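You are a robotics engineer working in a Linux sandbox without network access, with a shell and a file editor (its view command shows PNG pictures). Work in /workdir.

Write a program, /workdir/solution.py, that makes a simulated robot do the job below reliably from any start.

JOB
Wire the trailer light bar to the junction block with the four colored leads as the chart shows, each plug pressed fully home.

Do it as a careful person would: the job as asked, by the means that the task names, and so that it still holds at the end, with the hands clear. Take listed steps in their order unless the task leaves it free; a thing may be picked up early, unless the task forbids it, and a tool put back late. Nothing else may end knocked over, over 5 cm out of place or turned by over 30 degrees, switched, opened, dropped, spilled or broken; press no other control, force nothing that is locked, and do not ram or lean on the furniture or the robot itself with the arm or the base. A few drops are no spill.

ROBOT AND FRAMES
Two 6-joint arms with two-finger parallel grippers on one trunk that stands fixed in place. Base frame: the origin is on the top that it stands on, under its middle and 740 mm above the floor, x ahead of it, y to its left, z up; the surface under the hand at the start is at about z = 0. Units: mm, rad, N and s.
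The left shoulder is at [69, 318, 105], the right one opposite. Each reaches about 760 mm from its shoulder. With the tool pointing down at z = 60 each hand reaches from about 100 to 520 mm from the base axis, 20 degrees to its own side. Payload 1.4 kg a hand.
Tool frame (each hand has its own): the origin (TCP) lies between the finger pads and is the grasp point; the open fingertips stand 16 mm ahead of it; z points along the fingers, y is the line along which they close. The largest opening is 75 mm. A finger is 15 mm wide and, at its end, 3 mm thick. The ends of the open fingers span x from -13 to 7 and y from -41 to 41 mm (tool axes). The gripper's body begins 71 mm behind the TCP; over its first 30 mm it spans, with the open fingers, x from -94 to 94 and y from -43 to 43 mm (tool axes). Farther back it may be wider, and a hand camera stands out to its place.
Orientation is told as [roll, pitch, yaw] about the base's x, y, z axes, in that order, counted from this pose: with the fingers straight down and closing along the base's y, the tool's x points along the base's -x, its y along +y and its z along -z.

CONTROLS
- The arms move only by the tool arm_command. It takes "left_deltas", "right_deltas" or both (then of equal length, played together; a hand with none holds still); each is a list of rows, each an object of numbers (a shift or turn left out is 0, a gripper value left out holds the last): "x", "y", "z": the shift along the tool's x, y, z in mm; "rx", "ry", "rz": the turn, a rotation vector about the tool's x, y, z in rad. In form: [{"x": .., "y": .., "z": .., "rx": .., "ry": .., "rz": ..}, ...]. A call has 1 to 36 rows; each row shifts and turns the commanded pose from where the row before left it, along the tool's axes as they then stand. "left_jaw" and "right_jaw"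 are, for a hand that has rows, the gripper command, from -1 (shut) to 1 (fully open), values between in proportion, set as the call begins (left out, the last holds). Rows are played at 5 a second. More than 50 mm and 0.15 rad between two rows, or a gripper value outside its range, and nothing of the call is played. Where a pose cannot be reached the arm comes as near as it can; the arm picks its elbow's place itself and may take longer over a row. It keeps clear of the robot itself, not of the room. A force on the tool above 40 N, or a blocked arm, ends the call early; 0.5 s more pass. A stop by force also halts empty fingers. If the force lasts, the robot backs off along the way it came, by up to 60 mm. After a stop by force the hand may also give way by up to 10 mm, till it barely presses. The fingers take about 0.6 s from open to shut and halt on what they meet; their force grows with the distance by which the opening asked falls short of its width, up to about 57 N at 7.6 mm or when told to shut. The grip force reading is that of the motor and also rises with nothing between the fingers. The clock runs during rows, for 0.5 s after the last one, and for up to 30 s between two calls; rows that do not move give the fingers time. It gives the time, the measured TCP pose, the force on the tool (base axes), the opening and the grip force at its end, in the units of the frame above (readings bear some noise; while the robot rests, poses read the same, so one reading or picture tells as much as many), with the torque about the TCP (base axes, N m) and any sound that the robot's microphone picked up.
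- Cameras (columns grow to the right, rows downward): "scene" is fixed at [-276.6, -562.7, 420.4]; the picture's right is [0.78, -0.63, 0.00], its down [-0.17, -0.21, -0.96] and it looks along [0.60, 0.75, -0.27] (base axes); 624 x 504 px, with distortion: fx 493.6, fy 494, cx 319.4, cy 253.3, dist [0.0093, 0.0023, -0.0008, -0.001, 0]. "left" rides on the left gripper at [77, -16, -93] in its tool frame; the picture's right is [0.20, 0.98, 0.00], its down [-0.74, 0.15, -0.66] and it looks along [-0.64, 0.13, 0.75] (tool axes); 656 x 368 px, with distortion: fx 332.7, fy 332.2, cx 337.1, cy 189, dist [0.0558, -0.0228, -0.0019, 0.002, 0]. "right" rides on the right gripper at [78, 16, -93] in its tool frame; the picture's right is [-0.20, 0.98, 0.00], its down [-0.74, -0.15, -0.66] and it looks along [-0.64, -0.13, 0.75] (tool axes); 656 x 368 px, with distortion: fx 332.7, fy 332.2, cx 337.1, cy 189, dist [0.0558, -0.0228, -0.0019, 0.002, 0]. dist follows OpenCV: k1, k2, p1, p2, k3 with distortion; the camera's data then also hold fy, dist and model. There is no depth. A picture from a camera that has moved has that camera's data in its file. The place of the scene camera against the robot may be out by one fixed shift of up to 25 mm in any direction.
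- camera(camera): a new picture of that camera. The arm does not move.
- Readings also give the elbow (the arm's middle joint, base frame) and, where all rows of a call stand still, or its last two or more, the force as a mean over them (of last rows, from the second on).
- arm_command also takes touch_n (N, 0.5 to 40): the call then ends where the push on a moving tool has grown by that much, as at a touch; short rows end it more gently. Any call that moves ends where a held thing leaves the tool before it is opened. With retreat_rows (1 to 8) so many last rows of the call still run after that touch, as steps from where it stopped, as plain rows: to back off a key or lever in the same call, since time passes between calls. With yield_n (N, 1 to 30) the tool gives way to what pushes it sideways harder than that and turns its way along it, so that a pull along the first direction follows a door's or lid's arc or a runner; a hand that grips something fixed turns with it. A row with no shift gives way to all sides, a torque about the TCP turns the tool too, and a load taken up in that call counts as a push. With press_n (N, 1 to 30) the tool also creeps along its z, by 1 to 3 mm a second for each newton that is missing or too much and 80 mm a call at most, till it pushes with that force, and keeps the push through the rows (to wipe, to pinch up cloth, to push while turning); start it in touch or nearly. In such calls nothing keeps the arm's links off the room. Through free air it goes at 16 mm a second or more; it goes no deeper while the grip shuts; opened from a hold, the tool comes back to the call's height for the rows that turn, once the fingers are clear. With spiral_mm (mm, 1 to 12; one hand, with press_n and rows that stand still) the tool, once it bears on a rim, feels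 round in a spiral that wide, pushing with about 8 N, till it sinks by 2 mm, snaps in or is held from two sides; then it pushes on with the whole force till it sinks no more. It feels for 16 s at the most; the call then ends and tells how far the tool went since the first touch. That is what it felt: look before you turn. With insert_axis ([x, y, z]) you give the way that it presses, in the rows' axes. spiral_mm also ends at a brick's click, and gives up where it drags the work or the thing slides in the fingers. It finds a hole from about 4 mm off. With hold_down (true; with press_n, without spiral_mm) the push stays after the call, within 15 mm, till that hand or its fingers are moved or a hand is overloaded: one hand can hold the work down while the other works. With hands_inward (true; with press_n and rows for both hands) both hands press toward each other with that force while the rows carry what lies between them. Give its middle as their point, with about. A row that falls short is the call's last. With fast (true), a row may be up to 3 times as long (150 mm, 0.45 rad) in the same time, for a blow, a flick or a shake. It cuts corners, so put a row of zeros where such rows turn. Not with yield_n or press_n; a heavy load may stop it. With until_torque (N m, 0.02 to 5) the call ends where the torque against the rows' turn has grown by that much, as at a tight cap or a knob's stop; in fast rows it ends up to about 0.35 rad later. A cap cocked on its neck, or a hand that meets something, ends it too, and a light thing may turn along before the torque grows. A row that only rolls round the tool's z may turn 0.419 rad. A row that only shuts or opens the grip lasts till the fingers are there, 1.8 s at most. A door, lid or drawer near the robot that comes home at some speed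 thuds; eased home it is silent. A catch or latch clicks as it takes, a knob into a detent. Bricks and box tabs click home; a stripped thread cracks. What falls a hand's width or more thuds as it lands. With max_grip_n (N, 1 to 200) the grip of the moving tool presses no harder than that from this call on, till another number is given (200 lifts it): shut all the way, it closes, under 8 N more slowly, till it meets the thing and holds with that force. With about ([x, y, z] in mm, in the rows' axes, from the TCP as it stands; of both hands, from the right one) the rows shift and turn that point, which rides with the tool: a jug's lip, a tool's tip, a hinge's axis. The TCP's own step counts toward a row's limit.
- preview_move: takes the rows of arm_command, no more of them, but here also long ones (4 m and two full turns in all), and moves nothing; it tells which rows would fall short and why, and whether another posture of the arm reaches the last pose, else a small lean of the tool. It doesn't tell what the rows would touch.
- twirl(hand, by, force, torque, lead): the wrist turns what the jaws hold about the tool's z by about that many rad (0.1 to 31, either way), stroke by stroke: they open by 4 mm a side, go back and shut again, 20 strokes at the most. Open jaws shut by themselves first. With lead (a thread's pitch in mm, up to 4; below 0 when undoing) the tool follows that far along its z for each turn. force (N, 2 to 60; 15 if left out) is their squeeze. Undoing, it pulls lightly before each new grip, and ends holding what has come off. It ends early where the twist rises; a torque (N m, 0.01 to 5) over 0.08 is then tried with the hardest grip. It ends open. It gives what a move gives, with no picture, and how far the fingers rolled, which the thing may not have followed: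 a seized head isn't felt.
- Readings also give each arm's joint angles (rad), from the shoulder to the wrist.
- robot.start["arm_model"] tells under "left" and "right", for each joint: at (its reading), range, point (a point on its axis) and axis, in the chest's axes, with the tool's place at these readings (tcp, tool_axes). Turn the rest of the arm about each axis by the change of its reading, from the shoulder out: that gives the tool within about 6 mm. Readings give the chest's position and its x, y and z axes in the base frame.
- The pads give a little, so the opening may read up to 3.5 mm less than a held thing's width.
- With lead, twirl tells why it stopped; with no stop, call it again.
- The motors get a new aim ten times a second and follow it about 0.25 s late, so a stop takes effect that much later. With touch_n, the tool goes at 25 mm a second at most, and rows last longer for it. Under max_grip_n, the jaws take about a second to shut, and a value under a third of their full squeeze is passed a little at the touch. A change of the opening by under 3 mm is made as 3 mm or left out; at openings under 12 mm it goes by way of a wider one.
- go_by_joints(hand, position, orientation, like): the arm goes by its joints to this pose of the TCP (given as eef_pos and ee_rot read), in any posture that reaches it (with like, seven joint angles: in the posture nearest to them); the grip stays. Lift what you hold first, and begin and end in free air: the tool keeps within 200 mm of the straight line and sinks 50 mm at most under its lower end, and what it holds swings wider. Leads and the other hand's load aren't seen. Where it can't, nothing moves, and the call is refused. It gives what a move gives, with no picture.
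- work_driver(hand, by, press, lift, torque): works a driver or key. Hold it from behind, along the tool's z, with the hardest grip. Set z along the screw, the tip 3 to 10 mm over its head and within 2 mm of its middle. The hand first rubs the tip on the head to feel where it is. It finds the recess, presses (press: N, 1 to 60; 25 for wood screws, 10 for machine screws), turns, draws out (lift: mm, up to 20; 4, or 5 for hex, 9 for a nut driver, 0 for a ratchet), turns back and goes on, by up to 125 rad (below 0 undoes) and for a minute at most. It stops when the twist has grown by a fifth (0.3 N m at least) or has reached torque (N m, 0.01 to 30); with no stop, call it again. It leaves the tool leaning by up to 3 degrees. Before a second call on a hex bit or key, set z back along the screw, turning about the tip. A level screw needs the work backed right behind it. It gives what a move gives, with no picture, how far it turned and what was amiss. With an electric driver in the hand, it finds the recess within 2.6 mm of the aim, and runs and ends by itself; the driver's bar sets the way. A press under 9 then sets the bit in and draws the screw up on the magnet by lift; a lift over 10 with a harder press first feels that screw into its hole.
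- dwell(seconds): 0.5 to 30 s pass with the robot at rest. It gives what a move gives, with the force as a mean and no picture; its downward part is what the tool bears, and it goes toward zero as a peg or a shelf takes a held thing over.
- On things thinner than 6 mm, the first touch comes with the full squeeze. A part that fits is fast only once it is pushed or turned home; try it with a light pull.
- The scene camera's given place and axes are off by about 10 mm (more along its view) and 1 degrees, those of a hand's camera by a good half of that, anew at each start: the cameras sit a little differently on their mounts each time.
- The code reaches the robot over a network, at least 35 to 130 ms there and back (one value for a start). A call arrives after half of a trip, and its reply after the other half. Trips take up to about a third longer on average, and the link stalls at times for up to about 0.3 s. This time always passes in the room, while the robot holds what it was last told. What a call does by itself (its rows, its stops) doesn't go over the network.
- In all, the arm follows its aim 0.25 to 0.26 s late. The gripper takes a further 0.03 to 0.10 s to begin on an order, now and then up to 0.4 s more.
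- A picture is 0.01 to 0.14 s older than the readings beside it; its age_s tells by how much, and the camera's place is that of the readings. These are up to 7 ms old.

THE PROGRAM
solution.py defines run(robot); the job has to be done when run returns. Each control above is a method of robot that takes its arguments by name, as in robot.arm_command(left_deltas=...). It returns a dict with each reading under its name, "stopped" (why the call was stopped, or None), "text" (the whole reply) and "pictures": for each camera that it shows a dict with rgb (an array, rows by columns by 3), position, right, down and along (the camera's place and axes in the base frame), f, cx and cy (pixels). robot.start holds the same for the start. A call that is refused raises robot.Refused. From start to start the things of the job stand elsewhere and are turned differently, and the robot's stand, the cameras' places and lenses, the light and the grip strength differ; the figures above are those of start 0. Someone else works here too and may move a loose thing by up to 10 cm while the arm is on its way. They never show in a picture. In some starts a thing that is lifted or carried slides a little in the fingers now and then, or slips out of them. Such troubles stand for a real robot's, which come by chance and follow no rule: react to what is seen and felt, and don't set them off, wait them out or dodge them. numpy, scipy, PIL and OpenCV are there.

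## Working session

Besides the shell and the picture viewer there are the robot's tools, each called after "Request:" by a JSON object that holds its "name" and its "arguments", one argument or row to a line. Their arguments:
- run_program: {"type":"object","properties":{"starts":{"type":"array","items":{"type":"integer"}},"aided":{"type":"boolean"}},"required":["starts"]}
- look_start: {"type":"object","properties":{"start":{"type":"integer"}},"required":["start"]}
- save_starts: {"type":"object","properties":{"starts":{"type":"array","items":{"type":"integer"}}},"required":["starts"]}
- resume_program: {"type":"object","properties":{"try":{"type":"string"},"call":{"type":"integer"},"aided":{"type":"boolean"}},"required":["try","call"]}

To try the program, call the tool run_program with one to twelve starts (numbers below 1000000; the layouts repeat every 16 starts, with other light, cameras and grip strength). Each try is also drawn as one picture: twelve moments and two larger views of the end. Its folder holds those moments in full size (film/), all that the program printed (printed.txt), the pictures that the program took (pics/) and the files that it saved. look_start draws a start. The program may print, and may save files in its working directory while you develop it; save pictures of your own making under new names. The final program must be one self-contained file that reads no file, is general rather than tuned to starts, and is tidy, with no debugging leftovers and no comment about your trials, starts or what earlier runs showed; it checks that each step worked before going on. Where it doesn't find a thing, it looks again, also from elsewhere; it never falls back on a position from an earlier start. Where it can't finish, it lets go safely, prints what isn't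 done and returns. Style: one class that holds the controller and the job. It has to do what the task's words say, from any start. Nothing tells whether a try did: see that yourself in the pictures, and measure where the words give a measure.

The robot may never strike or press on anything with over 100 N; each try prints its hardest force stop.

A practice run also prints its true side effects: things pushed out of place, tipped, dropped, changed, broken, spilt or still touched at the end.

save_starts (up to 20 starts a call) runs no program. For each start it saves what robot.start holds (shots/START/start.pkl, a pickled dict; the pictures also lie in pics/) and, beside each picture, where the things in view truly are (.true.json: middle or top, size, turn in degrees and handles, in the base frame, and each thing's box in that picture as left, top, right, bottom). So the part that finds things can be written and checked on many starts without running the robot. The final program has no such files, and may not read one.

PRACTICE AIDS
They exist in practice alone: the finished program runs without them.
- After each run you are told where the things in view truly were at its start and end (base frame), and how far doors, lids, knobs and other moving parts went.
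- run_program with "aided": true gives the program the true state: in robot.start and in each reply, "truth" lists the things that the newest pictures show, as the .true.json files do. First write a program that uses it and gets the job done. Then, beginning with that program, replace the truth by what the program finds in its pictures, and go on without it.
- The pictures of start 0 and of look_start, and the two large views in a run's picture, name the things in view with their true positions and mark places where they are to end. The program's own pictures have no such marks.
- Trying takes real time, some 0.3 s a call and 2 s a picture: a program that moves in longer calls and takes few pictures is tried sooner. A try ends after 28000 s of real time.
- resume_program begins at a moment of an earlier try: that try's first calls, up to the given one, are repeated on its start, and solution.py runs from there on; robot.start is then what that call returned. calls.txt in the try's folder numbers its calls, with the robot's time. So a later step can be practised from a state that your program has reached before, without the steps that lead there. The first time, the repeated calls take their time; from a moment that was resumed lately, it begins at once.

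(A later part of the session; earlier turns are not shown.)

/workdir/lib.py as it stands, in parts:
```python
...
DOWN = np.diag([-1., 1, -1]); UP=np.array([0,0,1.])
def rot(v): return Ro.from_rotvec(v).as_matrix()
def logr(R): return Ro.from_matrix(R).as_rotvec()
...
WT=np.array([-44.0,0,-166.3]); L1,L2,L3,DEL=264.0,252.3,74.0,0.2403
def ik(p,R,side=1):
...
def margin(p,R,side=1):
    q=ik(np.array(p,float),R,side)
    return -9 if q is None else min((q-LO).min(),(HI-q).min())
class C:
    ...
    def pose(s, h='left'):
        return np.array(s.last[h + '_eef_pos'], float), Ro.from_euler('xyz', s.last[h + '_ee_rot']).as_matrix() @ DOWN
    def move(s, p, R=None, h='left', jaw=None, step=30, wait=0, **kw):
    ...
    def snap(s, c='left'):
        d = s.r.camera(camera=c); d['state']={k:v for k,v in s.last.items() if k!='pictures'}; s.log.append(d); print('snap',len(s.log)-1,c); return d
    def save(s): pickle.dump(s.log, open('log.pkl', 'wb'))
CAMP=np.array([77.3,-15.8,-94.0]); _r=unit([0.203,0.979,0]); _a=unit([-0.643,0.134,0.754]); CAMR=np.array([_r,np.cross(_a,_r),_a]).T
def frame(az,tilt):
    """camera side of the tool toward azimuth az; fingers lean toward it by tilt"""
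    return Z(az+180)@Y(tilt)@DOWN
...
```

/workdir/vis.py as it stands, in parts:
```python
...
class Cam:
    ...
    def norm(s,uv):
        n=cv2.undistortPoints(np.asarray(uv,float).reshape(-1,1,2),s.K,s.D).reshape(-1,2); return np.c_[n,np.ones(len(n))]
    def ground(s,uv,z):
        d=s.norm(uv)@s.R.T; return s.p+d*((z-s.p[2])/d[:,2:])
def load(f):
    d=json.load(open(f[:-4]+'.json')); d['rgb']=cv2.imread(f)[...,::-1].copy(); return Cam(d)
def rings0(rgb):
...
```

```bash
cd /workdir; cut -c1-330 $(ls -d runs/* | tail -1)/printed.txt | sed -n 53,68p
```

```text
move l [245. 300.  30.] err [ 0.9 -0.5 25.2] [-0.2  0.4 -0.2] None F [0.2, 0.8, 7.3] o 0.0 43.9 ["left hand out of reach, approached as far as the arm can: row 1 (row 1: the arm would meet the robot's body; short by 4.0 mm and 0.0 rad)"]
move l [245.9 299.5  55.2] err [0. 0. 0.] [-0.2  0.4 -0.2] None F [0.5, 0.7, 7.3] o 0.0 43.6 []
move l [245.9 299.5  51.2] err [0. 0. 4.] [-0.2  0.4 -0.2] None F [-0.2, 0.1, 6.9] o 0.0 43.7 ["left hand out of reach, approached as far as the arm can: row 1 (row 1: the arm would meet the robot's body; short by 5.0 mm and 0.0 rad)"]
move l [245.9 299.5  47.2] err [0. 0. 8.] [-0.2  0.4 -0.2] None F [0.8, 0.7, 6.5] o 0.0 44.0 ["left hand out of reach, approached as far as the arm can: row 1 (row 1: the arm would meet the robot's body; short by 8.0 mm and 0.0 rad)"]
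move l [245.9 299.5  43.2] err [ 0.  0. 12.] [-0.2  0.4 -0.2] None F [0.1, -0.3, 7.6] o 0.0 43.4 ["left hand out of reach, approached as far as the arm can: row 1 (row 1: the arm would meet the robot's body; short by 12.0 mm and 0.0 rad)"]
move l [245.9 299.5  39.2] err [ 0.  0. 16.] [-0.2  0.4 -0.2] None F [0.4, 0.7, 6.4] o 0.0 44.4 ["left hand out of reach, approached as far as the arm can: row 1 (row 1: the arm would meet the robot's body; short by 17.0 mm and 0.0 rad)"]
move l [245.9 299.5  35.2] err [ 0.  0. 20.] [-0.2  0.4 -0.2] None F [0.3, 0.3, 7.9] o 0.0 43.8 ["left hand out of reach, approached as far as the arm can: row 1 (row 1: the arm would meet the robot's body; short by 19.0 mm and 0.0 rad)"]
move l [245. 300.  75.] err [ -3.2  -0.2 -10.6] [0.2 0.9 0. ] None F [-0.5, 1.1, -1.1] o 0.0 43.9 []
move l [245. 300.  30.] err [ 0.8 -0.7 25.2] [ 0.2 -0.3  0.2] stopped in row 6 (left hand): the force on the tool changed by as much as was asked; the commanded pose now lies on the row's line, as far along as the tool got F [-0.6, 1.4, 0.8] o 0.0 44.1 ["left hand out of reach, approached as far as the arm can: row 5 (row 5: the
move l [245.8 299.3  55.2] err [ 0.2  0.1 -0.2] [0. 0. 0.] None F [0.5, 0.6, 5.8] o 0.0 43.2 ["left hand out of reach, approached as far as the arm can: row 1 (row 1: the arm would meet the robot's body; short by 0.0 mm and 0.0 rad)"]
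snap 1 scene
move l [245. 300. 110.] err [-2.7  1.6 -7. ] [0.3 0.6 0.1] None F [0.1, 0.1, -1.6] o 0.0 44.2 []
tilt -55
move l [245. 300. 110.] err [-1.   0.8 -2.5] [ 0.  25.4 -0.2] None F [0.3, -0.1, 1.5] o 0.0 44.1 ["left hand out of reach, approached as far as the arm can: row 3 (row 3: the arm would meet the robot's body; short by 0.0 mm and 0.087 rad)"]
0.13531383391432827
move l [245. 300.  75.] err [-1.1  0.7 32.4] [ 0.  25.4 -0.2] None F [0.4, 0.7, 1.4] o 0.0 43.0 ["left hand out of reach, approached as far as the arm can: row 1 (row 1: the arm would meet the robot's body; short by 8.0 mm and 0.105 rad)"]
```

```bash
cd /workdir; cat >> lib.py <<'EOF'
def fk(q):
    az=-q[0]; e=np.array([np.cos(az),np.sin(az),0]); n=np.array([-e[1],e[0],0])
    d=lambda a: np.sin(a)*e+np.cos(a)*UP
    pit=q[1]+q[2]+q[3]; l4=d(pit); a5=np.cross(n,l4)
    W=np.array([60,300,105.])+20*e+L1*d(q[1])+L2*d(q[1]+q[2]-DEL)+L3*l4
    z=l4*np.sin(q[4])-n*np.cos(q[4]); x=a5*np.cos(q[5])-np.cross(z,a5)*np.sin(q[5])
    R=np.array([x,np.cross(z,x),z]).T
    return W-R@WT,R
def joints(d): return np.delete(np.array(d['left_joint angles'],float),2)
EOF
cat > solution.py <<'EOF'
import sys; sys.path.insert(0,'/workdir')
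from lib import *
def run(robot):
    c = C(robot); rng=np.random.default_rng(1); data=[]
    def mv(p,R,**k):
        c.move(p,R,**k); data.append((ik(np.array(p,float),R),joints(c.last),c.pose(),c.last['t'],c.last['left_ft_force']))
    mv([300,290,120],DOWN,jaw=-1,wait=2)
    print(robot.preview_move(left_deltas=[{'x':200},{'rz':1.0}]))
    n=0
    while n<26:
        az=180+rng.uniform(-95,95); tilt=rng.uniform(-25,25); R=frame(az,tilt)
        p=np.array([rng.uniform(230,400),rng.uniform(150,420),rng.uniform(75,150)])
        p0,R0=c.cmd['left']
        if min(margin(p0+(p-p0)*t,R0@rot(logr(R0.T@R)*t)) for t in np.linspace(0,1,12))<0.08: continue
        if min(np.linalg.norm((p0+(p-p0)*t+R0@rot(logr(R0.T@R)*t)@CAMP)[:2]-[60,300]) for t in np.linspace(0,1,12))<125: continue
        n+=1
        mv(p,R,wait=2); c.snap()
        if n<=6:
            q=ik(p,R)
            for k in range(8):
                q=q+(0.006 if k<4 else -0.01)*np.ones(6)*(1 if n%2 else -1); mv(*fk(q),wait=1)
    c.save(); pickle.dump(data,open('data.pkl','wb'))
EOF
python3 -c "
from lib import *
q=np.array([0.3,0.2,1.5,1.0,1.2,0.7]); print(ik(*fk(q)))"
```

```text
[0.3 0.2 1.5 1.  1.2 0.7]
```

Request:
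{"name": "run_program", "arguments": {
  "starts": [5,11,14]
}}

```text
start 5: the program ran to its end; ended at 131 s after 102 calls; force stops 0; side effects: none; picture: runs/006_start5/film.png
truly, at the start (base frame, mm): white lamp lead middle [120.0, 7.0, 3.0]; brown lamp lead middle [96.0, 572.0, 3.0]; brown bullet plug middle [99.0, 439.0, 7.0], turned 161.0 degrees; brown bullet plug middle [141.0, 447.0, 7.0], turned 53.0 degrees; yellow lamp lead middle [300.0, 553.0, 3.0]; yellow bullet plug middle [276.0, 423.0, 7.0], turned 125.0 degrees; yellow bullet plug middle [318.0, 422.0, 7.0], turned 152.0 degrees; green lamp lead middle [265.0, -27.0, 3.0]; green bullet plug middle [284.0, 104.0, 7.0], turned 144.0 degrees; green bullet plug middle [324.0, 91.0, 7.0], turned 13.0 degrees; light bar chart middle [583.0, 257.0, 133.0], turned -94.0 degrees
truly, at the end (base frame, mm): white lamp lead middle [120.0, 7.0, 3.0]; brown lamp lead middle [96.0, 572.0, 3.0]; brown bullet plug middle [99.0, 439.0, 7.0], turned 161.0 degrees; brown bullet plug middle [141.0, 447.0, 7.0], turned 53.0 degrees; yellow lamp lead middle [300.0, 553.0, 3.0]; yellow bullet plug middle [276.0, 423.0, 7.0], turned 125.0 degrees; yellow bullet plug middle [318.0, 422.0, 7.0], turned 152.0 degrees; green lamp lead middle [265.0, -27.0, 3.0]; green bullet plug middle [284.0, 104.0, 7.0], turned 144.0 degrees; green bullet plug middle [324.0, 91.0, 7.0], turned 13.0 degrees; light bar chart middle [583.0, 257.0, 133.0], turned -94.0 degrees
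358.2 117.5] err [3.9 1.4 4. ] [ 0.1 -1.3 -0.5] None F [0.8, 1.3, 0.5] o 0.0 43.5 []
move l [328.9 355.6 111.8] err [3.8 1.8 4.6] [ 0.1 -1.5 -0.3] None F [0.8, 1.0, 0.6] o 0.0 43.8 []
move l [319.9 274.   79.7] err [-0.6 -0.9 -1.6] [-0.2  0.  -0.2] None F [-1.2, 0.4, -1.1] o 0.0 43.8 []
snap 6 left
move l [358.  189.9 136.5] err [-0.5  2.7  0.7] [ 0.3 -0.5  0.7] None F [-1.8, 2.0, -1.3] o 0.0 43.8 []
snap 7 left
move l [262.6 366.6  89.3] err [ 1.3 -0.2  0.9] [ 0.1 -0.   0. ] None F [2.1, 0.3, 0.6] o 0.0 43.9 []
snap 8 left
move l [376.4 386.7 110.4] err [ 0.4  0.  -2.3] [-0.7  0.4  0.9] None F [2.3, 1.2, 1.4] o 0.0 44.0 []
snap 9 left
move l [339.8 344.4 137.7] err [ 0.1  0.2 -0.3] [ 0.4  0.6 -0.7] None F [1.3, 0.3, 0.3] o 0.0 44.0 []
snap 10 left
move l [338.7 367.4 147.3] err [-0.9 -1.3 -1.2] [-0.4 -0.6 -0.4] None F [-2.0, -0.8, -1.6] o 0.0 43.7 []
snap 11 left
move l [382.1 264.1 119.2] err [-1.9 -1.6  0.5] [-0.3 -0.3  0.4] None F [-2.2, 0.5, -1.7] o 0.0 43.9 []
snap 12 left
move l [386.2 373.2 141.4] err [ 2.8 -3.9 -2.3] [-0.6 -0.1  0.2] None F [1.6, -1.2, 1.1] o 0.0 43.8 []
snap 13 left
move l [360.6 207.2 137.3] err [ 0.5 -0.2 -1.1] [-0.2  0.6 -0.5] None F [1.5, -0.2, 1.4] o 0.0 43.4 []
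snap 14 left
move l [258.  251.3  98.8] err [ 2.2 -2.  -1.4] [-0.2  0.1  0.4] None F [1.9, -0.4, 0.3] o 0.0 44.1 []
snap 15 left
move l [297.4 151.6  94.7] err [-0.6 -0.9 -0.3] [-0.2  0.7 -0.4] None F [1.3, -0.4, 0.3] o 0.0 44.1 []
snap 16 left
move l [337.6 252.7 129.4] err [-2.1 -0.7 -3.3] [ 0.4  0.6 -0.1] None F [-0.8, 0.1, -0.5] o 0.0 43.9 []
snap 17 left
move l [377.4 320.7 135.8] err [-0.2 -3.8  1.2] [-0.1 -0.4 -0.7] None F [-2.9, -0.9, -1.5] o 0.0 43.9 []
snap 18 left
move l [263.4 419.   93.2] err [ 1.3 -2.9 -0.7] [-0.1  0.2  0.2] None F [2.7, 0.3, 0.6] o 0.0 43.3 []
snap 19 left
move l [273.8 356.  127.3] err [1.  1.9 0.9] [0.6 0.  0.4] None F [0.8, -0.3, -0.2] o 0.0 43.8 []
snap 20 left
move l [301.6 329.5 109.2] err [-1.9 -0.8 -0.8] [-0.4  0.   0.5] None F [-2.1, 0.2, -1.0] o 0.0 43.7 []
snap 21 left
move l [386.  336.2 112.5] err [-1.1 -1.3  1.3] [ 0.1 -0.6 -0.9] None F [-2.8, -1.5, -1.0] o 0.0 43.5 []
snap 22 left
move l [266.2 185.8 113. ] err [-0.1 -1.1  0.2] [-0.   0.5  0.5] None F [2.4, 0.2, -0.3] o 0.0 43.7 []
snap 23 left
move l [360.7 291.9  86.2] err [-5.2 -3.  -0.5] [-0.4  0.6 -0.8] None F [-1.0, -0.6, -1.5] o 0.0 43.5 []
snap 24 left
move l [280.2 378.7  84.3] err [5.1 1.4 0.5] [ 0.5 -0.2 -0.6] None F [0.7, 0.1, 1.3] o 0.0 44.0 []
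snap 25 left

start 11: the program ran to its end; ended at 130 s after 102 calls; force stops 0; side effects: none; picture: runs/006_start11/film.png
truly, at the start (base frame, mm): white lamp lead middle [133.0, -25.0, 3.0]; white bullet plug middle [142.0, 107.0, 7.0], turned 149.0 degrees; white bullet plug middle [183.0, 98.0, 7.0], turned 18.0 degrees; brown lamp lead middle [167.0, 485.0, 3.0]; brown bullet plug middle [117.0, 362.0, 7.0], turned -79.0 degrees; brown bullet plug middle [158.0, 352.0, 7.0], turned 40.0 degrees; yellow lamp lead middle [245.0, 547.0, 3.0]; yellow bullet plug middle [258.0, 414.0, 7.0], turned 71.0 degrees; yellow bullet plug middle [298.0, 426.0, 7.0], turned -168.0 degrees; green lamp lead middle [311.0, -58.0, 3.0]; green bullet plug middle [295.0, 58.0, 7.0], turned 173.0 degrees; green bullet plug middle [333.0, 75.0, 7.0], turned 31.0 degrees
truly, at the end (base frame, mm): white lamp lead middle [133.0, -25.0, 3.0]; white bullet plug middle [142.0, 107.0, 7.0], turned 149.0 degrees; white bullet plug middle [183.0, 98.0, 7.0], turned 18.0 degrees; brown lamp lead middle [167.0, 485.0, 3.0]; brown bullet plug middle [117.0, 362.0, 7.0], turned -79.0 degrees; brown bullet plug middle [158.0, 352.0, 7.0], turned 40.0 degrees; yellow lamp lead middle [245.0, 547.0, 3.0]; yellow bullet plug middle [258.0, 414.0, 7.0], turned 71.0 degrees; yellow bullet plug middle [298.0, 426.0, 7.0], turned -168.0 degrees; green lamp lead middle [311.0, -58.0, 3.0]; green bullet plug middle [295.0, 58.0, 7.0], turned 173.0 degrees; green bullet plug middle [333.0, 75.0, 7.0], turned 31.0 degrees; light bar chart middle [583.0, 253.0, 133.0], turned -87.0 degrees
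 358.2 117.5] err [3.3 1.1 3.4] [ 0.2 -1.  -0.4] None F [-1.1, 0.0, -0.1] o 0.0 43.8 []
move l [328.9 355.6 111.8] err [3.9 2.6 4.1] [ 0.  -1.5 -0.2] None F [-1.3, 1.0, 1.5] o 0.0 43.8 []
move l [319.9 274.   79.7] err [-0.2  0.4 -0.6] [-0.4 -0.1 -0.2] None F [-2.3, 1.5, -0.6] o 0.0 44.1 []
snap 6 left
move l [358.  189.9 136.5] err [-0.   3.4  2.3] [ 0.1 -0.8  0.7] None F [-2.3, 0.9, -1.0] o 0.0 44.0 []
snap 7 left
move l [262.6 366.6  89.3] err [-0.4 -0.5  1.8] [ 0.  -0.3  0.2] None F [0.5, -0.9, 0.1] o 0.0 43.7 []
snap 8 left
move l [376.4 386.7 110.4] err [-0.2  0.4 -3.4] [-0.3  0.6  0.6] None F [1.9, 0.0, 0.1] o 0.0 44.1 []
snap 9 left
move l [339.8 344.4 137.7] err [-0.1  1.   0.5] [ 0.5  0.4 -0.5] None F [2.1, 1.5, 0.6] o 0.0 44.2 []
snap 10 left
move l [338.7 367.4 147.3] err [-1.1  0.   0.6] [-0.3 -0.4 -0.2] None F [-2.5, -0.7, -0.3] o 0.0 44.4 []
snap 11 left
move l [382.1 264.1 119.2] err [-1.3  0.5  1. ] [-0.6 -0.4  0.2] None F [-2.1, 0.5, -0.2] o 0.0 43.5 []
snap 12 left
move l [386.2 373.2 141.4] err [ 2.3 -3.8 -2.5] [-0.1  0.   0.3] None F [2.0, -1.1, 0.7] o 0.0 44.1 []
snap 13 left
move l [360.6 207.2 137.3] err [-0.5  0.3 -1.2] [-0.2  0.7 -0.4] None F [2.9, -0.1, 1.8] o 0.0 44.2 []
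snap 14 left
move l [258.  251.3  98.8] err [ 1.8 -2.3 -0.5] [-0.4 -0.2  0.6] None F [0.2, -0.2, -0.1] o 0.0 44.0 []
snap 15 left
move l [297.4 151.6  94.7] err [0.2 0.5 0. ] [ 0.2  0.5 -0.2] None F [2.3, -1.0, 0.8] o 0.0 44.3 []
snap 16 left
move l [337.6 252.7 129.4] err [-2.4  0.6 -3.9] [0.6 0.7 0.3] None F [-1.3, -0.3, -0.8] o 0.0 44.2 []
snap 17 left
move l [377.4 320.7 135.8] err [-0.5 -1.3  0.8] [-0.3 -0.4 -0.8] None F [-2.4, -0.6, -1.3] o 0.0 44.4 []
snap 18 left
move l [263.4 419.   93.2] err [ 0.9 -1.7 -0.3] [-0.4  0.1  0.1] None F [1.4, 0.0, 0.3] o 0.0 44.1 []
snap 19 left
move l [273.8 356.  127.3] err [1.6 1.5 1.6] [ 0.6 -0.1  0.7] None F [1.3, 0.8, -0.6] o 0.0 44.4 []
snap 20 left
move l [301.6 329.5 109.2] err [-2.  -0.6  0.5] [-0.2 -0.3  0.8] None F [-1.6, 0.2, -0.4] o 0.0 44.2 []
snap 21 left
move l [386.  336.2 112.5] err [-0.2 -1.3  2.2] [ 0.2 -0.6 -0.9] None F [-2.4, 0.1, -1.6] o 0.0 43.9 []
snap 22 left
move l [266.2 185.8 113. ] err [ 0.4 -1.3  0.4] [0.  0.3 0.3] None F [1.4, -0.1, 0.7] o 0.0 44.1 []
snap 23 left
move l [360.7 291.9  86.2] err [-3.4 -2.   2. ] [-0.1  0.2 -1.1] None F [-1.7, 0.0, 0.3] o 0.0 43.9 []
snap 24 left
move l [280.2 378.7  84.3] err [ 4.2  1.2 -0.5] [ 0.6 -0.4 -0.7] None F [1.7, 0.8, 0.2] o 0.0 44.5 []
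snap 25 left

start 14: the program ran to its end; ended at 126 s after 102 calls; force stops 0; side effects: none; picture: runs/006_start14/film.png
truly, at the start (base frame, mm): white bullet plug middle [128.0, 105.0, 7.0], turned 154.0 degrees; white bullet plug middle [170.0, 100.0, 7.0], turned 23.0 degrees; brown lamp lead middle [80.0, 524.0, 3.0]; brown bullet plug middle [140.0, 406.0, 7.0], turned -173.0 degrees; brown bullet plug middle [174.0, 430.0, 7.0], turned 79.0 degrees; yellow lamp lead middle [255.0, 521.0, 3.0]; yellow bullet plug middle [259.0, 389.0, 7.0], turned 138.0 degrees; yellow bullet plug middle [301.0, 397.0, 7.0], turned 165.0 degrees; green lamp lead middle [298.0, -58.0, 3.0]; green bullet plug middle [230.0, 56.0, 7.0], turned -176.0 degrees; light bar chart middle [592.0, 188.0, 133.0], turned -91.0 degrees
truly, at the end (base frame, mm): white bullet plug middle [128.0, 105.0, 7.0], turned 154.0 degrees; white bullet plug middle [170.0, 100.0, 7.0], turned 23.0 degrees; brown lamp lead middle [80.0, 524.0, 3.0]; brown bullet plug middle [140.0, 406.0, 7.0], turned -173.0 degrees; brown bullet plug middle [174.0, 430.0, 7.0], turned 79.0 degrees; yellow lamp lead middle [255.0, 521.0, 3.0]; yellow bullet plug middle [259.0, 389.0, 7.0], turned 138.0 degrees; yellow bullet plug middle [301.0, 397.0, 7.0], turned 165.0 degrees; green lamp lead middle [298.0, -58.0, 3.0]; green bullet plug middle [230.0, 56.0, 7.0], turned -176.0 degrees; light bar chart middle [592.0, 188.0, 133.0], turned -91.0 degrees
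.4 358.2 117.5] err [3.6 0.5 5.4] [-0.1 -1.3 -0.3] None F [0.8, 1.3, 1.3] o 0.0 42.3 []
move l [328.9 355.6 111.8] err [3.  1.  4.3] [ 0.1 -1.5 -0.2] None F [-0.2, 0.8, 1.2] o 0.0 42.5 []
move l [319.9 274.   79.7] err [-2.6 -0.4 -1.9] [-0.4  0.2 -0.4] None F [-2.1, 1.5, -0.7] o 0.0 42.5 []
snap 6 left
move l [358.  189.9 136.5] err [-0.9  2.1  1. ] [ 0.3 -0.6  0.6] None F [-2.0, 1.1, -1.7] o 0.0 42.9 []
snap 7 left
move l [262.6 366.6  89.3] err [ 0.7 -1.2  1.2] [ 0.1 -0.5  0.4] None F [-0.3, 0.0, 0.7] o 0.0 42.5 []
snap 8 left
move l [376.4 386.7 110.4] err [-0.8 -0.8 -1.9] [-0.2  0.2  0.7] None F [2.8, 1.0, 0.8] o 0.0 42.4 []
snap 9 left
move l [339.8 344.4 137.7] err [0.9 0.8 0.1] [ 0.5  0.3 -0.5] None F [1.4, -0.9, 2.2] o 0.0 43.1 []
snap 10 left
move l [338.7 367.4 147.3] err [-2.4 -1.2  0.1] [-0.4 -0.6 -0.2] None F [-2.5, -0.3, -2.7] o 0.0 42.9 []
snap 11 left
move l [382.1 264.1 119.2] err [-1.5 -0.5  0.3] [-0.4 -0.4 -0. ] None F [-1.8, 0.5, -1.4] o 0.0 42.7 []
snap 12 left
move l [386.2 373.2 141.4] err [ 1.3 -1.9 -2.1] [-0.6 -0.1  0.3] None F [1.9, -0.3, 0.4] o 0.0 42.3 []
snap 13 left
move l [360.6 207.2 137.3] err [-0.2 -0.9 -2.7] [-0.1  0.7 -0.4] None F [1.6, 0.4, 1.5] o 0.0 43.1 []
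snap 14 left
move l [258.  251.3  98.8] err [ 1.8 -2.4 -2.2] [-0.3 -0.   0.7] None F [0.7, 0.2, 0.4] o 0.0 43.0 []
snap 15 left
move l [297.4 151.6  94.7] err [-0.1 -0.8 -0.5] [ 0.1  0.5 -0.3] None F [0.9, -0.5, -0.3] o 0.0 42.5 []
snap 16 left
move l [337.6 252.7 129.4] err [-3.2  0.4 -4.3] [0.7 0.8 0.4] None F [-0.6, -0.3, -1.0] o 0.0 42.9 []
snap 17 left
move l [377.4 320.7 135.8] err [-0.9 -1.   0.4] [-0.2 -0.2 -0.8] None F [-0.6, -0.7, -0.2] o 0.0 42.7 []
snap 18 left
move l [263.4 419.   93.2] err [ 1.4 -0.7  0.2] [-0.1  0.   0.2] None F [1.0, 0.2, 0.6] o 0.0 42.9 []
snap 19 left
move l [273.8 356.  127.3] err [3.4 3.7 1.1] [ 0.6 -0.2  0.5] None F [1.3, 1.0, 1.1] o 0.0 43.3 []
snap 20 left
move l [301.6 329.5 109.2] err [-2.1 -0.5 -1.9] [-0.5 -0.1  0.6] None F [-2.0, 1.2, -0.7] o 0.0 42.6 []
snap 21 left
move l [386.  336.2 112.5] err [-1.8 -1.9  1.3] [ 0.1 -0.3 -0.8] None F [-3.5, -0.8, -0.9] o 0.0 43.3 []
snap 22 left
move l [266.2 185.8 113. ] err [ 0.8 -0.1 -0.2] [0.1 0.5 0.4] None F [1.9, -0.9, 0.4] o 0.0 42.6 []
snap 23 left
move l [360.7 291.9  86.2] err [-4.2 -2.5 -0.2] [-0.4  0.2 -0.8] None F [-1.5, -1.0, 0.1] o 0.0 43.4 []
snap 24 left
move l [280.2 378.7  84.3] err [ 4.   1.1 -0.9] [ 0.8 -0.1 -0.6] None F [1.5, 0.1, 0.6] o 0.0 43.1 []
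snap 25 left
```

```bash
cd /workdir; sed -n 2p runs/006_start5/printed.txt | cut -c1-900; python3 -c "
from lib import *
np.set_printoptions(precision=1)
for s in (5,14):
    D=pickle.load(open(f'runs/006_start{s}/data.pkl','rb'))
    for k,(qc,qm,(p,R),t,F) in enumerate(D[:20]):
        print(k,1000*(ik(p,R)-qc),1000*(ik(p,R)-qm)) if s==5 or k<10 else 0
    E=np.array([1000*(ik(*d[2])-d[0]) for d in D]); dq=np.diff([ik(*d[2]) for d in D],axis=0)
    for j in range(6):
        a=E[1:,j][dq[:,j]>0.02]; b=E[1:,j][dq[:,j]<-0.02]
        print(j,'big +',a.mean().round(1),a.std().round(1),'big -',b.mean().round(1),b.std().round(1),'range',E[:,j].min().round(1),E[:,j].max().round(1))
"
```

```text
{'stopped': None, 'text': "left hand would fall short: row 1, 2 (row 1: the arm would meet the robot's body; short by 37.0 mm and 0.0 rad; no clear posture reaches the last pose from here)", 'left hand would fall short': "row 1, 2 (row 1: the arm would meet the robot's body; short by 37.0 mm and 0.0 rad; no clear posture reaches the last pose from here)", 'pictures': {}}
0 [ -2.9  16.3 -19.6  12.1  -5.3  -5.9] [ 1.3 -1.2  1.4  0.2 -0.5  1.3]
1 [ -8.1 -13.9  10.8  -5.6  -8.    4.5] [-0.5  1.2  0.1 -0.9  0.5  0.1]
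2 [ -4.8 -11.9   3.7  -2.8  -5.1  -1.4] [-0.2 -0.7  0.9  0.9 -0.6  0.2]
3 [-5.1 -8.4 -1.6 -5.3 -8.  -6. ] [ 0.5 -2.3  1.7 -0.6 -1.5  0.6]
4 [ -6.8  -8.3  -7.8  -1.6 -10.   -6.2] [-1.2  0.9  1.4  0.1 -0.5 -0.6]
5 [ -3.   -8.4 -12.8  -3.7  -8.   -8.9] [ 0.6  0.8  0.4  1.1  0.5 -1.4]
6 [ 3.2  0.8 -2.2  4.7  1.3  2.1] [-0.2 -1.   1.  -0.6 -0.2 -0.3]
7 [ 2.6 10.2  1.8 12.2  4.8  5.4] [ 0.2 -0.6 -0.  -0.1  0.3 -0. ]
8 [ 4.7 12.4  5.3 13.4  6.9  4.8] [ 0.4 -1.4  0.5  0.2  1.4  0.3]
9 [ 7.  10.6  6.3 13.2  8.4  5.7] [-0.4 -0.3  0.6 -0.1 -0.1 -0.7]
10 [  2.7  13.3 -14.7  13.3   4.3  -7.2] [ 0.1  0.7  0.7  0.7  1.  -0.3]
11 [ 1.8  9.2 -7.   9.   4.2 -2.8] [ 0.2 -0.5  0.4  0.5 -1.2  0.1]
12 [ 1.1 11.9 -1.9  5.4  4.8 -1.4] [ 0.5  1.2 -0.5  1.9 -1.5 -1.5]
13 [ 1.7 12.6  4.4  6.7  6.8  1.4] [ 0.2  0.  -0.2  0.1 -0.6  0.3]
14 [ 2.5 11.8  6.6  6.   6.8  3.3] [-0.1  0.1  1.  -1.6 -0.6 -1.8]
15 [-3.7  2.4 -3.6 -3.6 -1.4 -3.9] [ 0.7  0.7  0.8 -1.1  1.2  0.9]
16 [ -4.1  -4.8 -10.   -7.7  -6.3  -8.4] [-0.7 -0.4 -0.6 -0.2 -0.7 -0.6]
17 [ -1.1  -4.5 -12.9  -1.8  -5.5  -3.8] [ 0.3 -0.1 -0.5 -0.4 -0.8 -0.9]
18 [ -2.3  -6.3 -10.8  -4.2  -5.6  -5.5] [-0.9 -0.9  0.6  0.2 -0.9  0.4]
19 [ -6.   -1.4  -0.7   5.8 -12.1   3.3] [ 2.7  0.4 -1.3  1.   1.7  1.4]
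0 big + -2.8 3.1 big - 6.2 2.7 range -8.1 10.9
1 big + -7.1 7.5 big - 6.9 6.1 range -13.9 18.8
2 big + -6.8 6.7 big - 7.5 8.4 range -19.6 17.1
3 big + -5.5 3.5 big - 6.6 4.2 range -11.8 13.4
4 big + -7.0 3.4 big - 6.7 2.8 range -12.1 12.6
5 big + -6.9 3.8 big - 7.1 3.0 range -13.2 13.6
0 [ -6.9  14.8 -12.1   6.   -7.2  -8.9] [ 0.3  1.4 -0.1  1.1 -0.4  0.3]
1 [-4.9 -8.8 10.2 -9.1 -7.9  4.7] [ 0.7 -0.6  1.4 -0.4  0.6  0.3]
2 [ -5.  -10.2   3.7  -9.2  -7.1  -0.9] [-0.4 -1.1  1.  -0.5  0.4 -0.3]
3 [-3.3 -4.7 -2.8 -6.  -6.6 -6.1] [-1.7 -0.5  0.5  0.7 -0.1  0.4]
4 [-4.1 -6.3 -7.8 -5.9 -8.2 -6.6] [ 0.5 -1.1  1.4 -0.2 -0.7 -0. ]
5 [ -4.9  -8.6 -10.1  -7.8  -9.7  -7.9] [-0.3 -0.4 -0.9 -0.1  0.8 -0.4]
6 [-1.   0.4  0.7  1.6 -1.8  1.9] [-0.4 -1.4 -0.1 -0.6 -0.3 -0.6]
7 [ 5.4 10.4  7.8  7.7  6.9  6.3] [ 1.  -0.5  1.   0.4  0.4 -1.2]
8 [ 5.3 12.7  5.9  9.9  9.7  7.1] [-0.1 -1.1 -0.9  1.7  0.2  0.6]
9 [ 1.2 10.9  9.5  6.9  7.   4.8] [ 0.8  0.1  1.7 -0.4  1.5  0.4]
0 big + -2.0 1.9 big - 4.6 2.7 range -6.9 11.5
1 big + -9.2 6.0 big - 5.7 6.0 range -17.1 14.8
2 big + -3.7 6.2 big - 10.1 7.9 range -14.4 19.8
3 big + -7.1 5.1 big - 3.6 3.6 range -17.8 13.0
4 big + -6.0 2.9 big - 7.4 4.8 range -11.1 13.8
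5 big + -6.7 3.1 big - 7.1 2.8 range -14.6 12.4
```

```bash
cd /workdir; cat > ba1.py <<'EOF'
from vis import *
from scipy.optimize import least_squares
from scipy.ndimage import map_coordinates
def refine_ring(rgb,e):
    f=rgb.astype(np.float32); y=f[...,0]+f[...,1]-f[...,2]*1.2
    for it in range(2):
        (cx,cy),(a,b),an=e; t=np.linspace(0,2*np.pi,48,endpoint=False); c,s=np.cos(np.radians(an)),np.sin(np.radians(an))
        M=np.array([[c,-s],[s,c]]); P=np.c_[a/2*np.cos(t),b/2*np.sin(t)]@M.T+[cx,cy]; N=np.c_[np.cos(t)/a,np.sin(t)/b]@M.T; N/=np.linalg.norm(N,axis=1)[:,None]
        k=np.arange(-2.5,2.51,0.25); S=P[:,None]+N[:,None]*k[:,None]; v=map_coordinates(y,[S[...,1],S[...,0]],order=1)
        g=np.maximum(-(v[:,2:]-v[:,:-2]),0)**2; o=(g*k[1:-1]).sum(1)/(g.sum(1)+1e-9)
        Q=P+N*o[:,None]; e=cv2.fitEllipse(Q.astype(np.float32))
    return e,Q,o.std()
def pts(x):
    P=[]
    for k in (0,1):
        cx,cy,z,a,sp=x[k*5:k*5+5]
        P+=[[cx+np.sin(a)*sp*(i-1.5),cy-np.cos(a)*sp*(i-1.5),z] for i in range(4)]
    return np.array(P)
for st,x0 in ((5,[259,270,40,0,46,419,270,36,0,100]),(11,None),(14,None)):
    L=pickle.load(open(f'runs/006_start{st}/log.pkl','rb')); V=[]
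    for d in L:
        c=Cam(d['pictures']['left']); s=d['state']; p=np.array(s['left_eef_pos']);R=Ro.from_euler('xyz',s['left_ee_rot']).as_matrix()@DOWN
        es=[refine_ring(c.rgb,e) for e in rings0(c.rgb) if e[1][0]>11]; es=[e for e in es if e[2]<0.25]
        V.append((c,p,R,es))
    G=np.array([c.ground(e[0][0],38)[0] for c,p,R,es in V for e in es])
    if x0 is None:
        best=[]
        for sp,xr in ((46,(200,330)),(100,(350,480))):
            b=max(((np.exp(-np.min(np.linalg.norm(G[:,None,:2]-pts([cx,cy,0,a,sp]*2)[:4,:2],axis=2),axis=1)**2/200).sum(),cx,cy,a) for cx in range(*xr,4) for cy in range(150,400,4) for a in np.arange(-.2,.21,.04)))
            best+=[b[1],b[2],38,b[3],sp]
        x0=best
    P0=pts(x0); obs=[]
    for i,(c,p,R,es) in enumerate(V):
        for e,Q,_ in es:
            d=np.linalg.norm(P0-c.ground(e[0],38)[0],axis=1)
            if d.min()<22: obs.append((i,d.argmin(),c.norm(Q[::4])))
    Q0=[ik(v[1],v[2]) for v in V]
    def res(x,pr=0):
        P=pts(x); m=x[10:16]; r=[m[:3]/5,m[3:]/0.01,x[16:22]/0.03,[(x[2]-40)/3,(x[4]-46)/.5]]; po=[]
        for i,(c,p,R,es) in enumerate(V):
            dq=x[23+6*i:29+6*i]; pp,RR=fk(Q0[i]+x[16:22]+dq); r.append(dq/0.01)
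            po.append((pp+RR@(R.T@(c.p-p)+m[:3]),RR@R.T@c.R@rot(m[3:])))
            if pr and len(es)>2: print(i,len(es),(1000*dq).round(0),Q0[i].round(2))
        for i,k,n in obs:
            d=n@po[i][1].T; g=po[i][0]+d*((P[k,2]-po[i][0][2])/d[:,2:]); r.append((np.linalg.norm(g-P[k],axis=1)-x[22])/0.3)
        if pr: print('rms',np.concatenate(r[-len(obs):]).std()*.3)
        return np.concatenate(r)
    s=least_squares(res,np.r_[x0,np.zeros(12),9.5,np.zeros(6*len(V))],loss='soft_l1',max_nfev=12); res(s.x,st==5)
    print(st,len(obs),'geom',s.x[:10],'\n mount',s.x[10:16],'\n joints',s.x[16:22],'r',s.x[22],'\n per view std',s.x[23:].reshape(-1,6).std(0)*1000)
EOF
time python3 ba1.py
```

```text
0 5 [ 1.  2.  1. -1.  1. -3.] [ 0.07  0.3   1.75  1.36  1.61 -0.17]
1 3 [ 4. -2. -0.  1. -1. -2.] [-0.36  0.05  1.89  1.24  1.56  0.47]
4 6 [ 4. -3. -5. -3. -3. -2.] [ 0.28 -0.03  1.77  1.42  1.55  1.01]
5 3 [-2.  1.  2.  1.  2. -1.] [-0.22 -0.09  1.92  0.99  1.52 -0.15]
6 4 [ 5.  3.  5.  3. -4. -1.] [ 0.2  -0.03  2.03  1.15  1.97  1.58]
7 4 [ 0. -0. -3. -3. -0. -0.] [0.3  0.33 1.39 1.42 1.58 0.35]
9 5 [-0. -3.  1.  6. -0. -3.] [ 0.01  0.27  1.66  1.28  1.86 -1.36]
10 4 [-6.  1. -2. -4.  7. -2.] [-0.24 -0.08  1.85  1.14  1.22 -0.96]
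11 5 [-7. -1. -3. -4.  6. -1.] [-0.23  0.01  1.71  1.27  1.36 -0.95]
13 4 [ 1. -1.  0.  3. -2. -2.] [-0.01  0.21  1.56  1.36  1.71 -1.58]
14 4 [ 2.  1. -1. -2. -2. -1.] [0.28 0.15 1.61 1.24 1.72 0.79]
15 4 [ 6. -1. -5. -4. -4. -1.] [ 0.58 -0.    2.02  1.31  1.78 -0.85]
16 5 [ 4.  3.  2. -1. -4.  2.] [0.57 0.01 1.92 1.12 1.82 1.19]
17 4 [-1. -0. -1. -0.  3. -2.] [ 0.17 -0.11  1.92  1.    1.55 -0.09]
18 3 [ 1.  1.  1.  1.  1. -1.] [-0.1   0.27  1.46  1.35  1.59  0.4 ]
19 4 [ 1. -1.  4.  5. -2. -1.] [-0.35 -0.01  1.97  1.21  1.6  -0.87]
20 6 [-3.  0.  0. -2.  6. -3.] [-0.34 -0.27  2.03  1.22  1.24 -1.11]
21 5 [-1. -2. -2. -1.  2. -3.] [-0.02 -0.1   1.97  1.24  1.46 -1.24]
23 3 [ 0. -1. -4. -3.  0. -1.] [ 0.63 -0.02  1.89  1.27  1.56 -0.76]
24 3 [ 3.  1.  3.  3. -2. -1.] [-0.    0.11  1.85  1.09  1.71  0.92]
rms 1.5171961270209604
5 84 geom [259.    270.     40.      0.     46.    419.    270.     36.      0.007 100.   ] 
 mount [ 0.     0.    -0.     0.007 -0.008  0.027] 
 joints [ 0.015 -0.003 -0.004 -0.005  0.006 -0.032] r 9.499978305469423 
 per view std [2.874 1.745 2.698 2.697 2.963 1.103]
11 80 geom [248.    266.     38.     -0.035  46.    406.    262.     38.     -0.037 100.   ] 
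 mount [-0.     0.     0.     0.004  0.014 -0.003] 
 joints [ 0.007 -0.021  0.016 -0.012 -0.005  0.007] r 9.500190178497721 
 per view std [6.73  3.577 3.398 2.971 6.382 3.979]
14 96 geom [264.    222.     38.      0.043  46.    414.    234.     38.      0.027  99.999] 
 mount [ 0.001  0.    -0.     0.016 -0.011 -0.006] 
 joints [-0.023 -0.021  0.005  0.001 -0.012 -0.011] r 9.499964565679974 
 per view std [6.537 4.834 4.099 6.86  7.323 5.346]
real	0m12.847s
user	0m14.266s
sys	0m0.221s
```

```bash
cd /workdir; sed -i "s/loss='soft_l1',max_nfev=12)/loss='linear',x_scale='jac',max_nfev=15)/" ba1.py; sed -i "s/if pr and len(es)>2/if pr and len(es)>3/" ba1.py; time python3 ba1.py
```

```text
0 5 [-3. -0.  1. -7. -1. -0.] [ 0.07  0.3   1.75  1.36  1.61 -0.17]
4 6 [-1.  0. -1. -2.  5. -0.] [ 0.28 -0.03  1.77  1.42  1.55  1.01]
6 4 [-1.  1. -1.  1. -2.  2.] [ 0.2  -0.03  2.03  1.15  1.97  1.58]
7 4 [-4.  1. -0. -1.  2. -2.] [0.3  0.33 1.39 1.42 1.58 0.35]
9 5 [-2. -1.  1. -1. -3.  2.] [ 0.01  0.27  1.66  1.28  1.86 -1.36]
10 4 [ 1.  0.  0.  1.  2. -2.] [-0.24 -0.08  1.85  1.14  1.22 -0.96]
11 5 [-2. -2.  2. -1.  1. -0.] [-0.23  0.01  1.71  1.27  1.36 -0.95]
13 4 [ 4. -2. -0. -0. -3.  1.] [-0.01  0.21  1.56  1.36  1.71 -1.58]
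14 4 [-2.  2. -1.  3. -0. -1.] [0.28 0.15 1.61 1.24 1.72 0.79]
15 4 [-1.  1. -1. -5.  0.  2.] [ 0.58 -0.    2.02  1.31  1.78 -0.85]
16 5 [-1.  1.  1.  1.  1. -0.] [0.57 0.01 1.92 1.12 1.82 1.19]
17 4 [ 2. -0.  1.  1.  3. -2.] [ 0.17 -0.11  1.92  1.    1.55 -0.09]
19 4 [ 2. -2. -0.  2. -2. -0.] [-0.35 -0.01  1.97  1.21  1.6  -0.87]
20 6 [-4. -1. -1.  2.  2. -1.] [-0.34 -0.27  2.03  1.22  1.24 -1.11]
21 5 [-3.  1. -2.  1. -0. -0.] [-0.02 -0.1   1.97  1.24  1.46 -1.24]
rms 0.08197507689941479
5 84 geom [264.368 273.644  40.541  -0.003  45.895 422.247 273.229  39.675  -0.002  99.883] 
 mount [ 3.384 -1.627 -1.875 -0.003 -0.     0.012] 
 joints [-0.    -0.    -0.005 -0.022 -0.001 -0.078] r 9.463658343443408 
 per view std [2.492 1.438 1.37  2.218 2.127 1.154]
11 80 geom [270.861 268.171  41.217  -0.001  45.935 428.821 268.085  40.29   -0.001  99.951] 
 mount [-3.449  3.938  2.159 -0.003  0.002 -0.006] 
 joints [-0.    -0.003 -0.005 -0.046  0.004  0.037] r 9.47760940829281 
 per view std [2.243 1.052 1.143 2.485 2.593 1.133]
14 96 geom [253.502 229.559  61.637   0.024  36.516 379.024 232.73   59.72    0.023  79.336] 
 mount [-17.266  -3.104  25.739   0.011  -0.005   0.001] 
 joints [-0.005 -0.1    0.049  0.038 -0.036 -0.011] r 7.632319613335391 
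 per view std [29.181 63.34  31.309 46.808 10.689 30.997]
real	0m19.074s
user	0m22.273s
sys	0m0.156s
```

```bash
cd /workdir; cat > exp.py <<'EOF'
from vis import *
BAND=np.array([5,10,9,8,8,6])*1e-3; KP=np.array([80,80,80,10,10,10.])
def jac(q,pt=np.zeros(3)):
    p,R=fk(q); return np.array([((lambda a:a[0]+a[1]@pt)(fk(q+1e-5*e))-p-R@pt)/1e-5 for e in np.eye(6)]).T
class E:
    def __init__(s,robot,off):
        s.r=robot; s.last=robot.start; s.off=np.array(off); s.qc=s.qr(); s.f=open('log.txt','w'); s.log=[]; s.side=np.zeros(6)
    def say(s,*a): print(*a,file=s.f,flush=True)
    def qr(s): return ik(np.array(s.last['left_eef_pos']),Ro.from_euler('xyz',s.last['left_ee_rot']).as_matrix()@DOWN)
    def pose(s): return fk(s.qr()+s.off)
    def send(s,qs,jaw=None,wait=0,tag='',**kw):
        rows=[]; p0,R0=fk(s.qc)
        for q in qs:
            p,R=fk(q); rows.append(dict(zip(('x','y','z','rx','ry','rz'),map(float,[*(R0.T@(p-p0)),*logr(R0.T@R)])))); p0,R0=p,R
        if jaw is not None: kw['left_jaw']=jaw/37.5-1
        s.last=s.r.arm_command(left_deltas=rows+[{'x':0}]*wait,**kw); s.qc=qs[-1]
        extra=[l[:150] for l in s.last['text'].split('\n') if not l.startswith(('left_','right_','chest','t:','left joints allow','right joints allow','truth'))]
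        if s.last['stopped'] or 'out of reach' in s.last['text']: s.qc=s.qr()
        p,R=s.pose()
        s.say(tag,'t',s.last['t'],'p',p.round(1),'lag',(1000*(s.qc-s.qr())).round(0),'F',s.last['left_ft_force'],'o',s.last['left_opening'],s.last['left_gripper_force'],extra or '')
    def go(s,p,R,step=25,rstep=0.11,about=np.zeros(3),**kw):
        p=np.array(p,float); p0,R0=fk(s.qc+s.off); w=logr(R0.T@R); a0=p0+R0@about
        n=int(max(1,np.ceil(np.linalg.norm(p-a0)/step),np.ceil(np.linalg.norm(w)/rstep))); qs=[]
        for t in np.arange(1,n+1)/n:
            Rt=R0@rot(w*t); qs.append(ik(a0+(p-a0)*t-Rt@about,Rt)-s.off)
        s.side=np.zeros(6); s.send(qs,**kw)
    def fine(s,p,R,tol=0.7,about=np.zeros(3),n=4):
        p=np.array(p,float); qt=ik(p-R@about,R)-s.off
        for it in range(n+1):
            pm,Rm=s.pose(); err=pm+Rm@about-p
            if np.linalg.norm(err)<tol or it==n: break
            e=qt-s.qr(); sg=np.sign(e)*(abs(e)>0.0012)
            q=np.where(sg==0,qt,np.where(sg==s.side,s.qc+e,qt+0.85*BAND*sg)); s.side=sg; s.send([q],tag='  fine')
        s.say('fine err',err.round(1),it)
    def snap(s,c='left',name=None):
        d=s.r.camera(camera=c); d['state']={k:v for k,v in s.last.items() if k!='pictures'}; s.log.append(d)
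        p,R=s.pose()
        for t in d.get('truth',[]):
            if 'plug' in t['name'] and np.linalg.norm(np.array(t['centre'])-p)<35: s.say('   SNAP',len(s.log)-1,t['name'],t['centre'],'tilt',t['tilt'],'in tool',(R.T@(t['centre']-p)).round(1),'tool tilt',np.degrees(np.arccos(-R[2,2])).round(1))
        return d
    def save(s): pickle.dump(s.log,open('log.pkl','wb'))
EOF
cat > solution.py <<'EOF'
import sys; sys.path.insert(0,'/workdir')
from exp import *
def run(robot):
    e=E(robot,[0,0,-0.005,-0.022,-0.001,-0.078])
    G=np.array([1.,0,8])
    R=frame(-93,30); c=np.array([276,421,7.])
    e.go([290,380,110],frame(-140,10),jaw=30)
    e.go(c+[0,0,35],R,about=G); e.fine(c+[0,0,25],R,about=G); e.snap()
    e.go(c+[0,0,-6],R,about=G,step=8,tag='down'); e.snap()
    e.send([e.qc],wait=5,jaw=0,max_grip_n=6,tag='grip'); e.snap()
    e.go(c+[0,10,50],R,about=G,tag='lift'); e.snap()
    R=frame(-90,-15)
    e.go([235,405,70],R,about=G); e.fine([235,405,50],R,about=G); e.snap()
    for y in (395,388,381,376,372,368,365):
        e.go([235,y,50],R,about=G,step=4,tag='push'); e.snap()
    e.go([235,395,60],R,about=G); e.snap(); e.snap('scene')
    e.save()
EOF
python3 -c "
from vis import *
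c=load('runs/004_start5/pics/015_left.png'); g=c.ground([[324,95],[329,190]],7); print(g,np.degrees(np.arctan2(*(g[0]-g[1])[1::-1])))
c=load('runs/004_start5/pics/002_left.png'); print(c.ground([[252,67],[531,101],[254,151],[511,177]],40))
"
```

```text
[[278.526 400.013   7.   ]
 [275.984 448.657   7.   ]] -87.00782874164508
[[210.725 184.27   40.   ]
 [197.165 361.281  40.   ]
 [273.023 187.639  40.   ]
 [256.783 382.8    40.   ]]
```

Request:
{"name": "run_program", "arguments": {
  "starts": [5],
  "aided": true
}}

```text
start 5: the program ran to its end; ended at 27 s after 35 calls; force stops 0; side effects: bar lead yellow a is still touched; picture: runs/007_start5/film.png
truly, at the start (base frame, mm): white lamp lead middle [120.0, 7.0, 3.0]; brown lamp lead middle [96.0, 572.0, 3.0]; brown bullet plug middle [99.0, 439.0, 7.0], turned 161.0 degrees; brown bullet plug middle [141.0, 447.0, 7.0], turned 53.0 degrees; yellow lamp lead middle [300.0, 553.0, 3.0]; yellow bullet plug middle [276.0, 423.0, 7.0], turned 125.0 degrees; yellow bullet plug middle [318.0, 422.0, 7.0], turned 152.0 degrees; green lamp lead middle [265.0, -27.0, 3.0]; green bullet plug middle [284.0, 104.0, 7.0], turned 144.0 degrees; green bullet plug middle [324.0, 91.0, 7.0], turned 13.0 degrees; light bar chart middle [583.0, 257.0, 133.0], turned -94.0 degrees
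truly, at the end (base frame, mm): white lamp lead middle [120.0, 7.0, 3.0]; brown lamp lead middle [96.0, 572.0, 3.0]; brown bullet plug middle [99.0, 439.0, 7.0], turned 161.0 degrees; brown bullet plug middle [141.0, 447.0, 7.0], turned 53.0 degrees; yellow lamp lead middle [226.0, 518.0, 29.0]; yellow bullet plug middle [227.0, 395.0, 58.0], turned -91.0 degrees; yellow bullet plug middle [319.0, 419.0, 7.0], turned 22.0 degrees; green lamp lead middle [265.0, -27.0, 3.0]; green bullet plug middle [284.0, 104.0, 7.0], turned 144.0 degrees; green bullet plug middle [324.0, 91.0, 7.0], turned 13.0 degrees; light bar chart middle [583.0, 257.0, 133.0], turned -94.0 degrees
```

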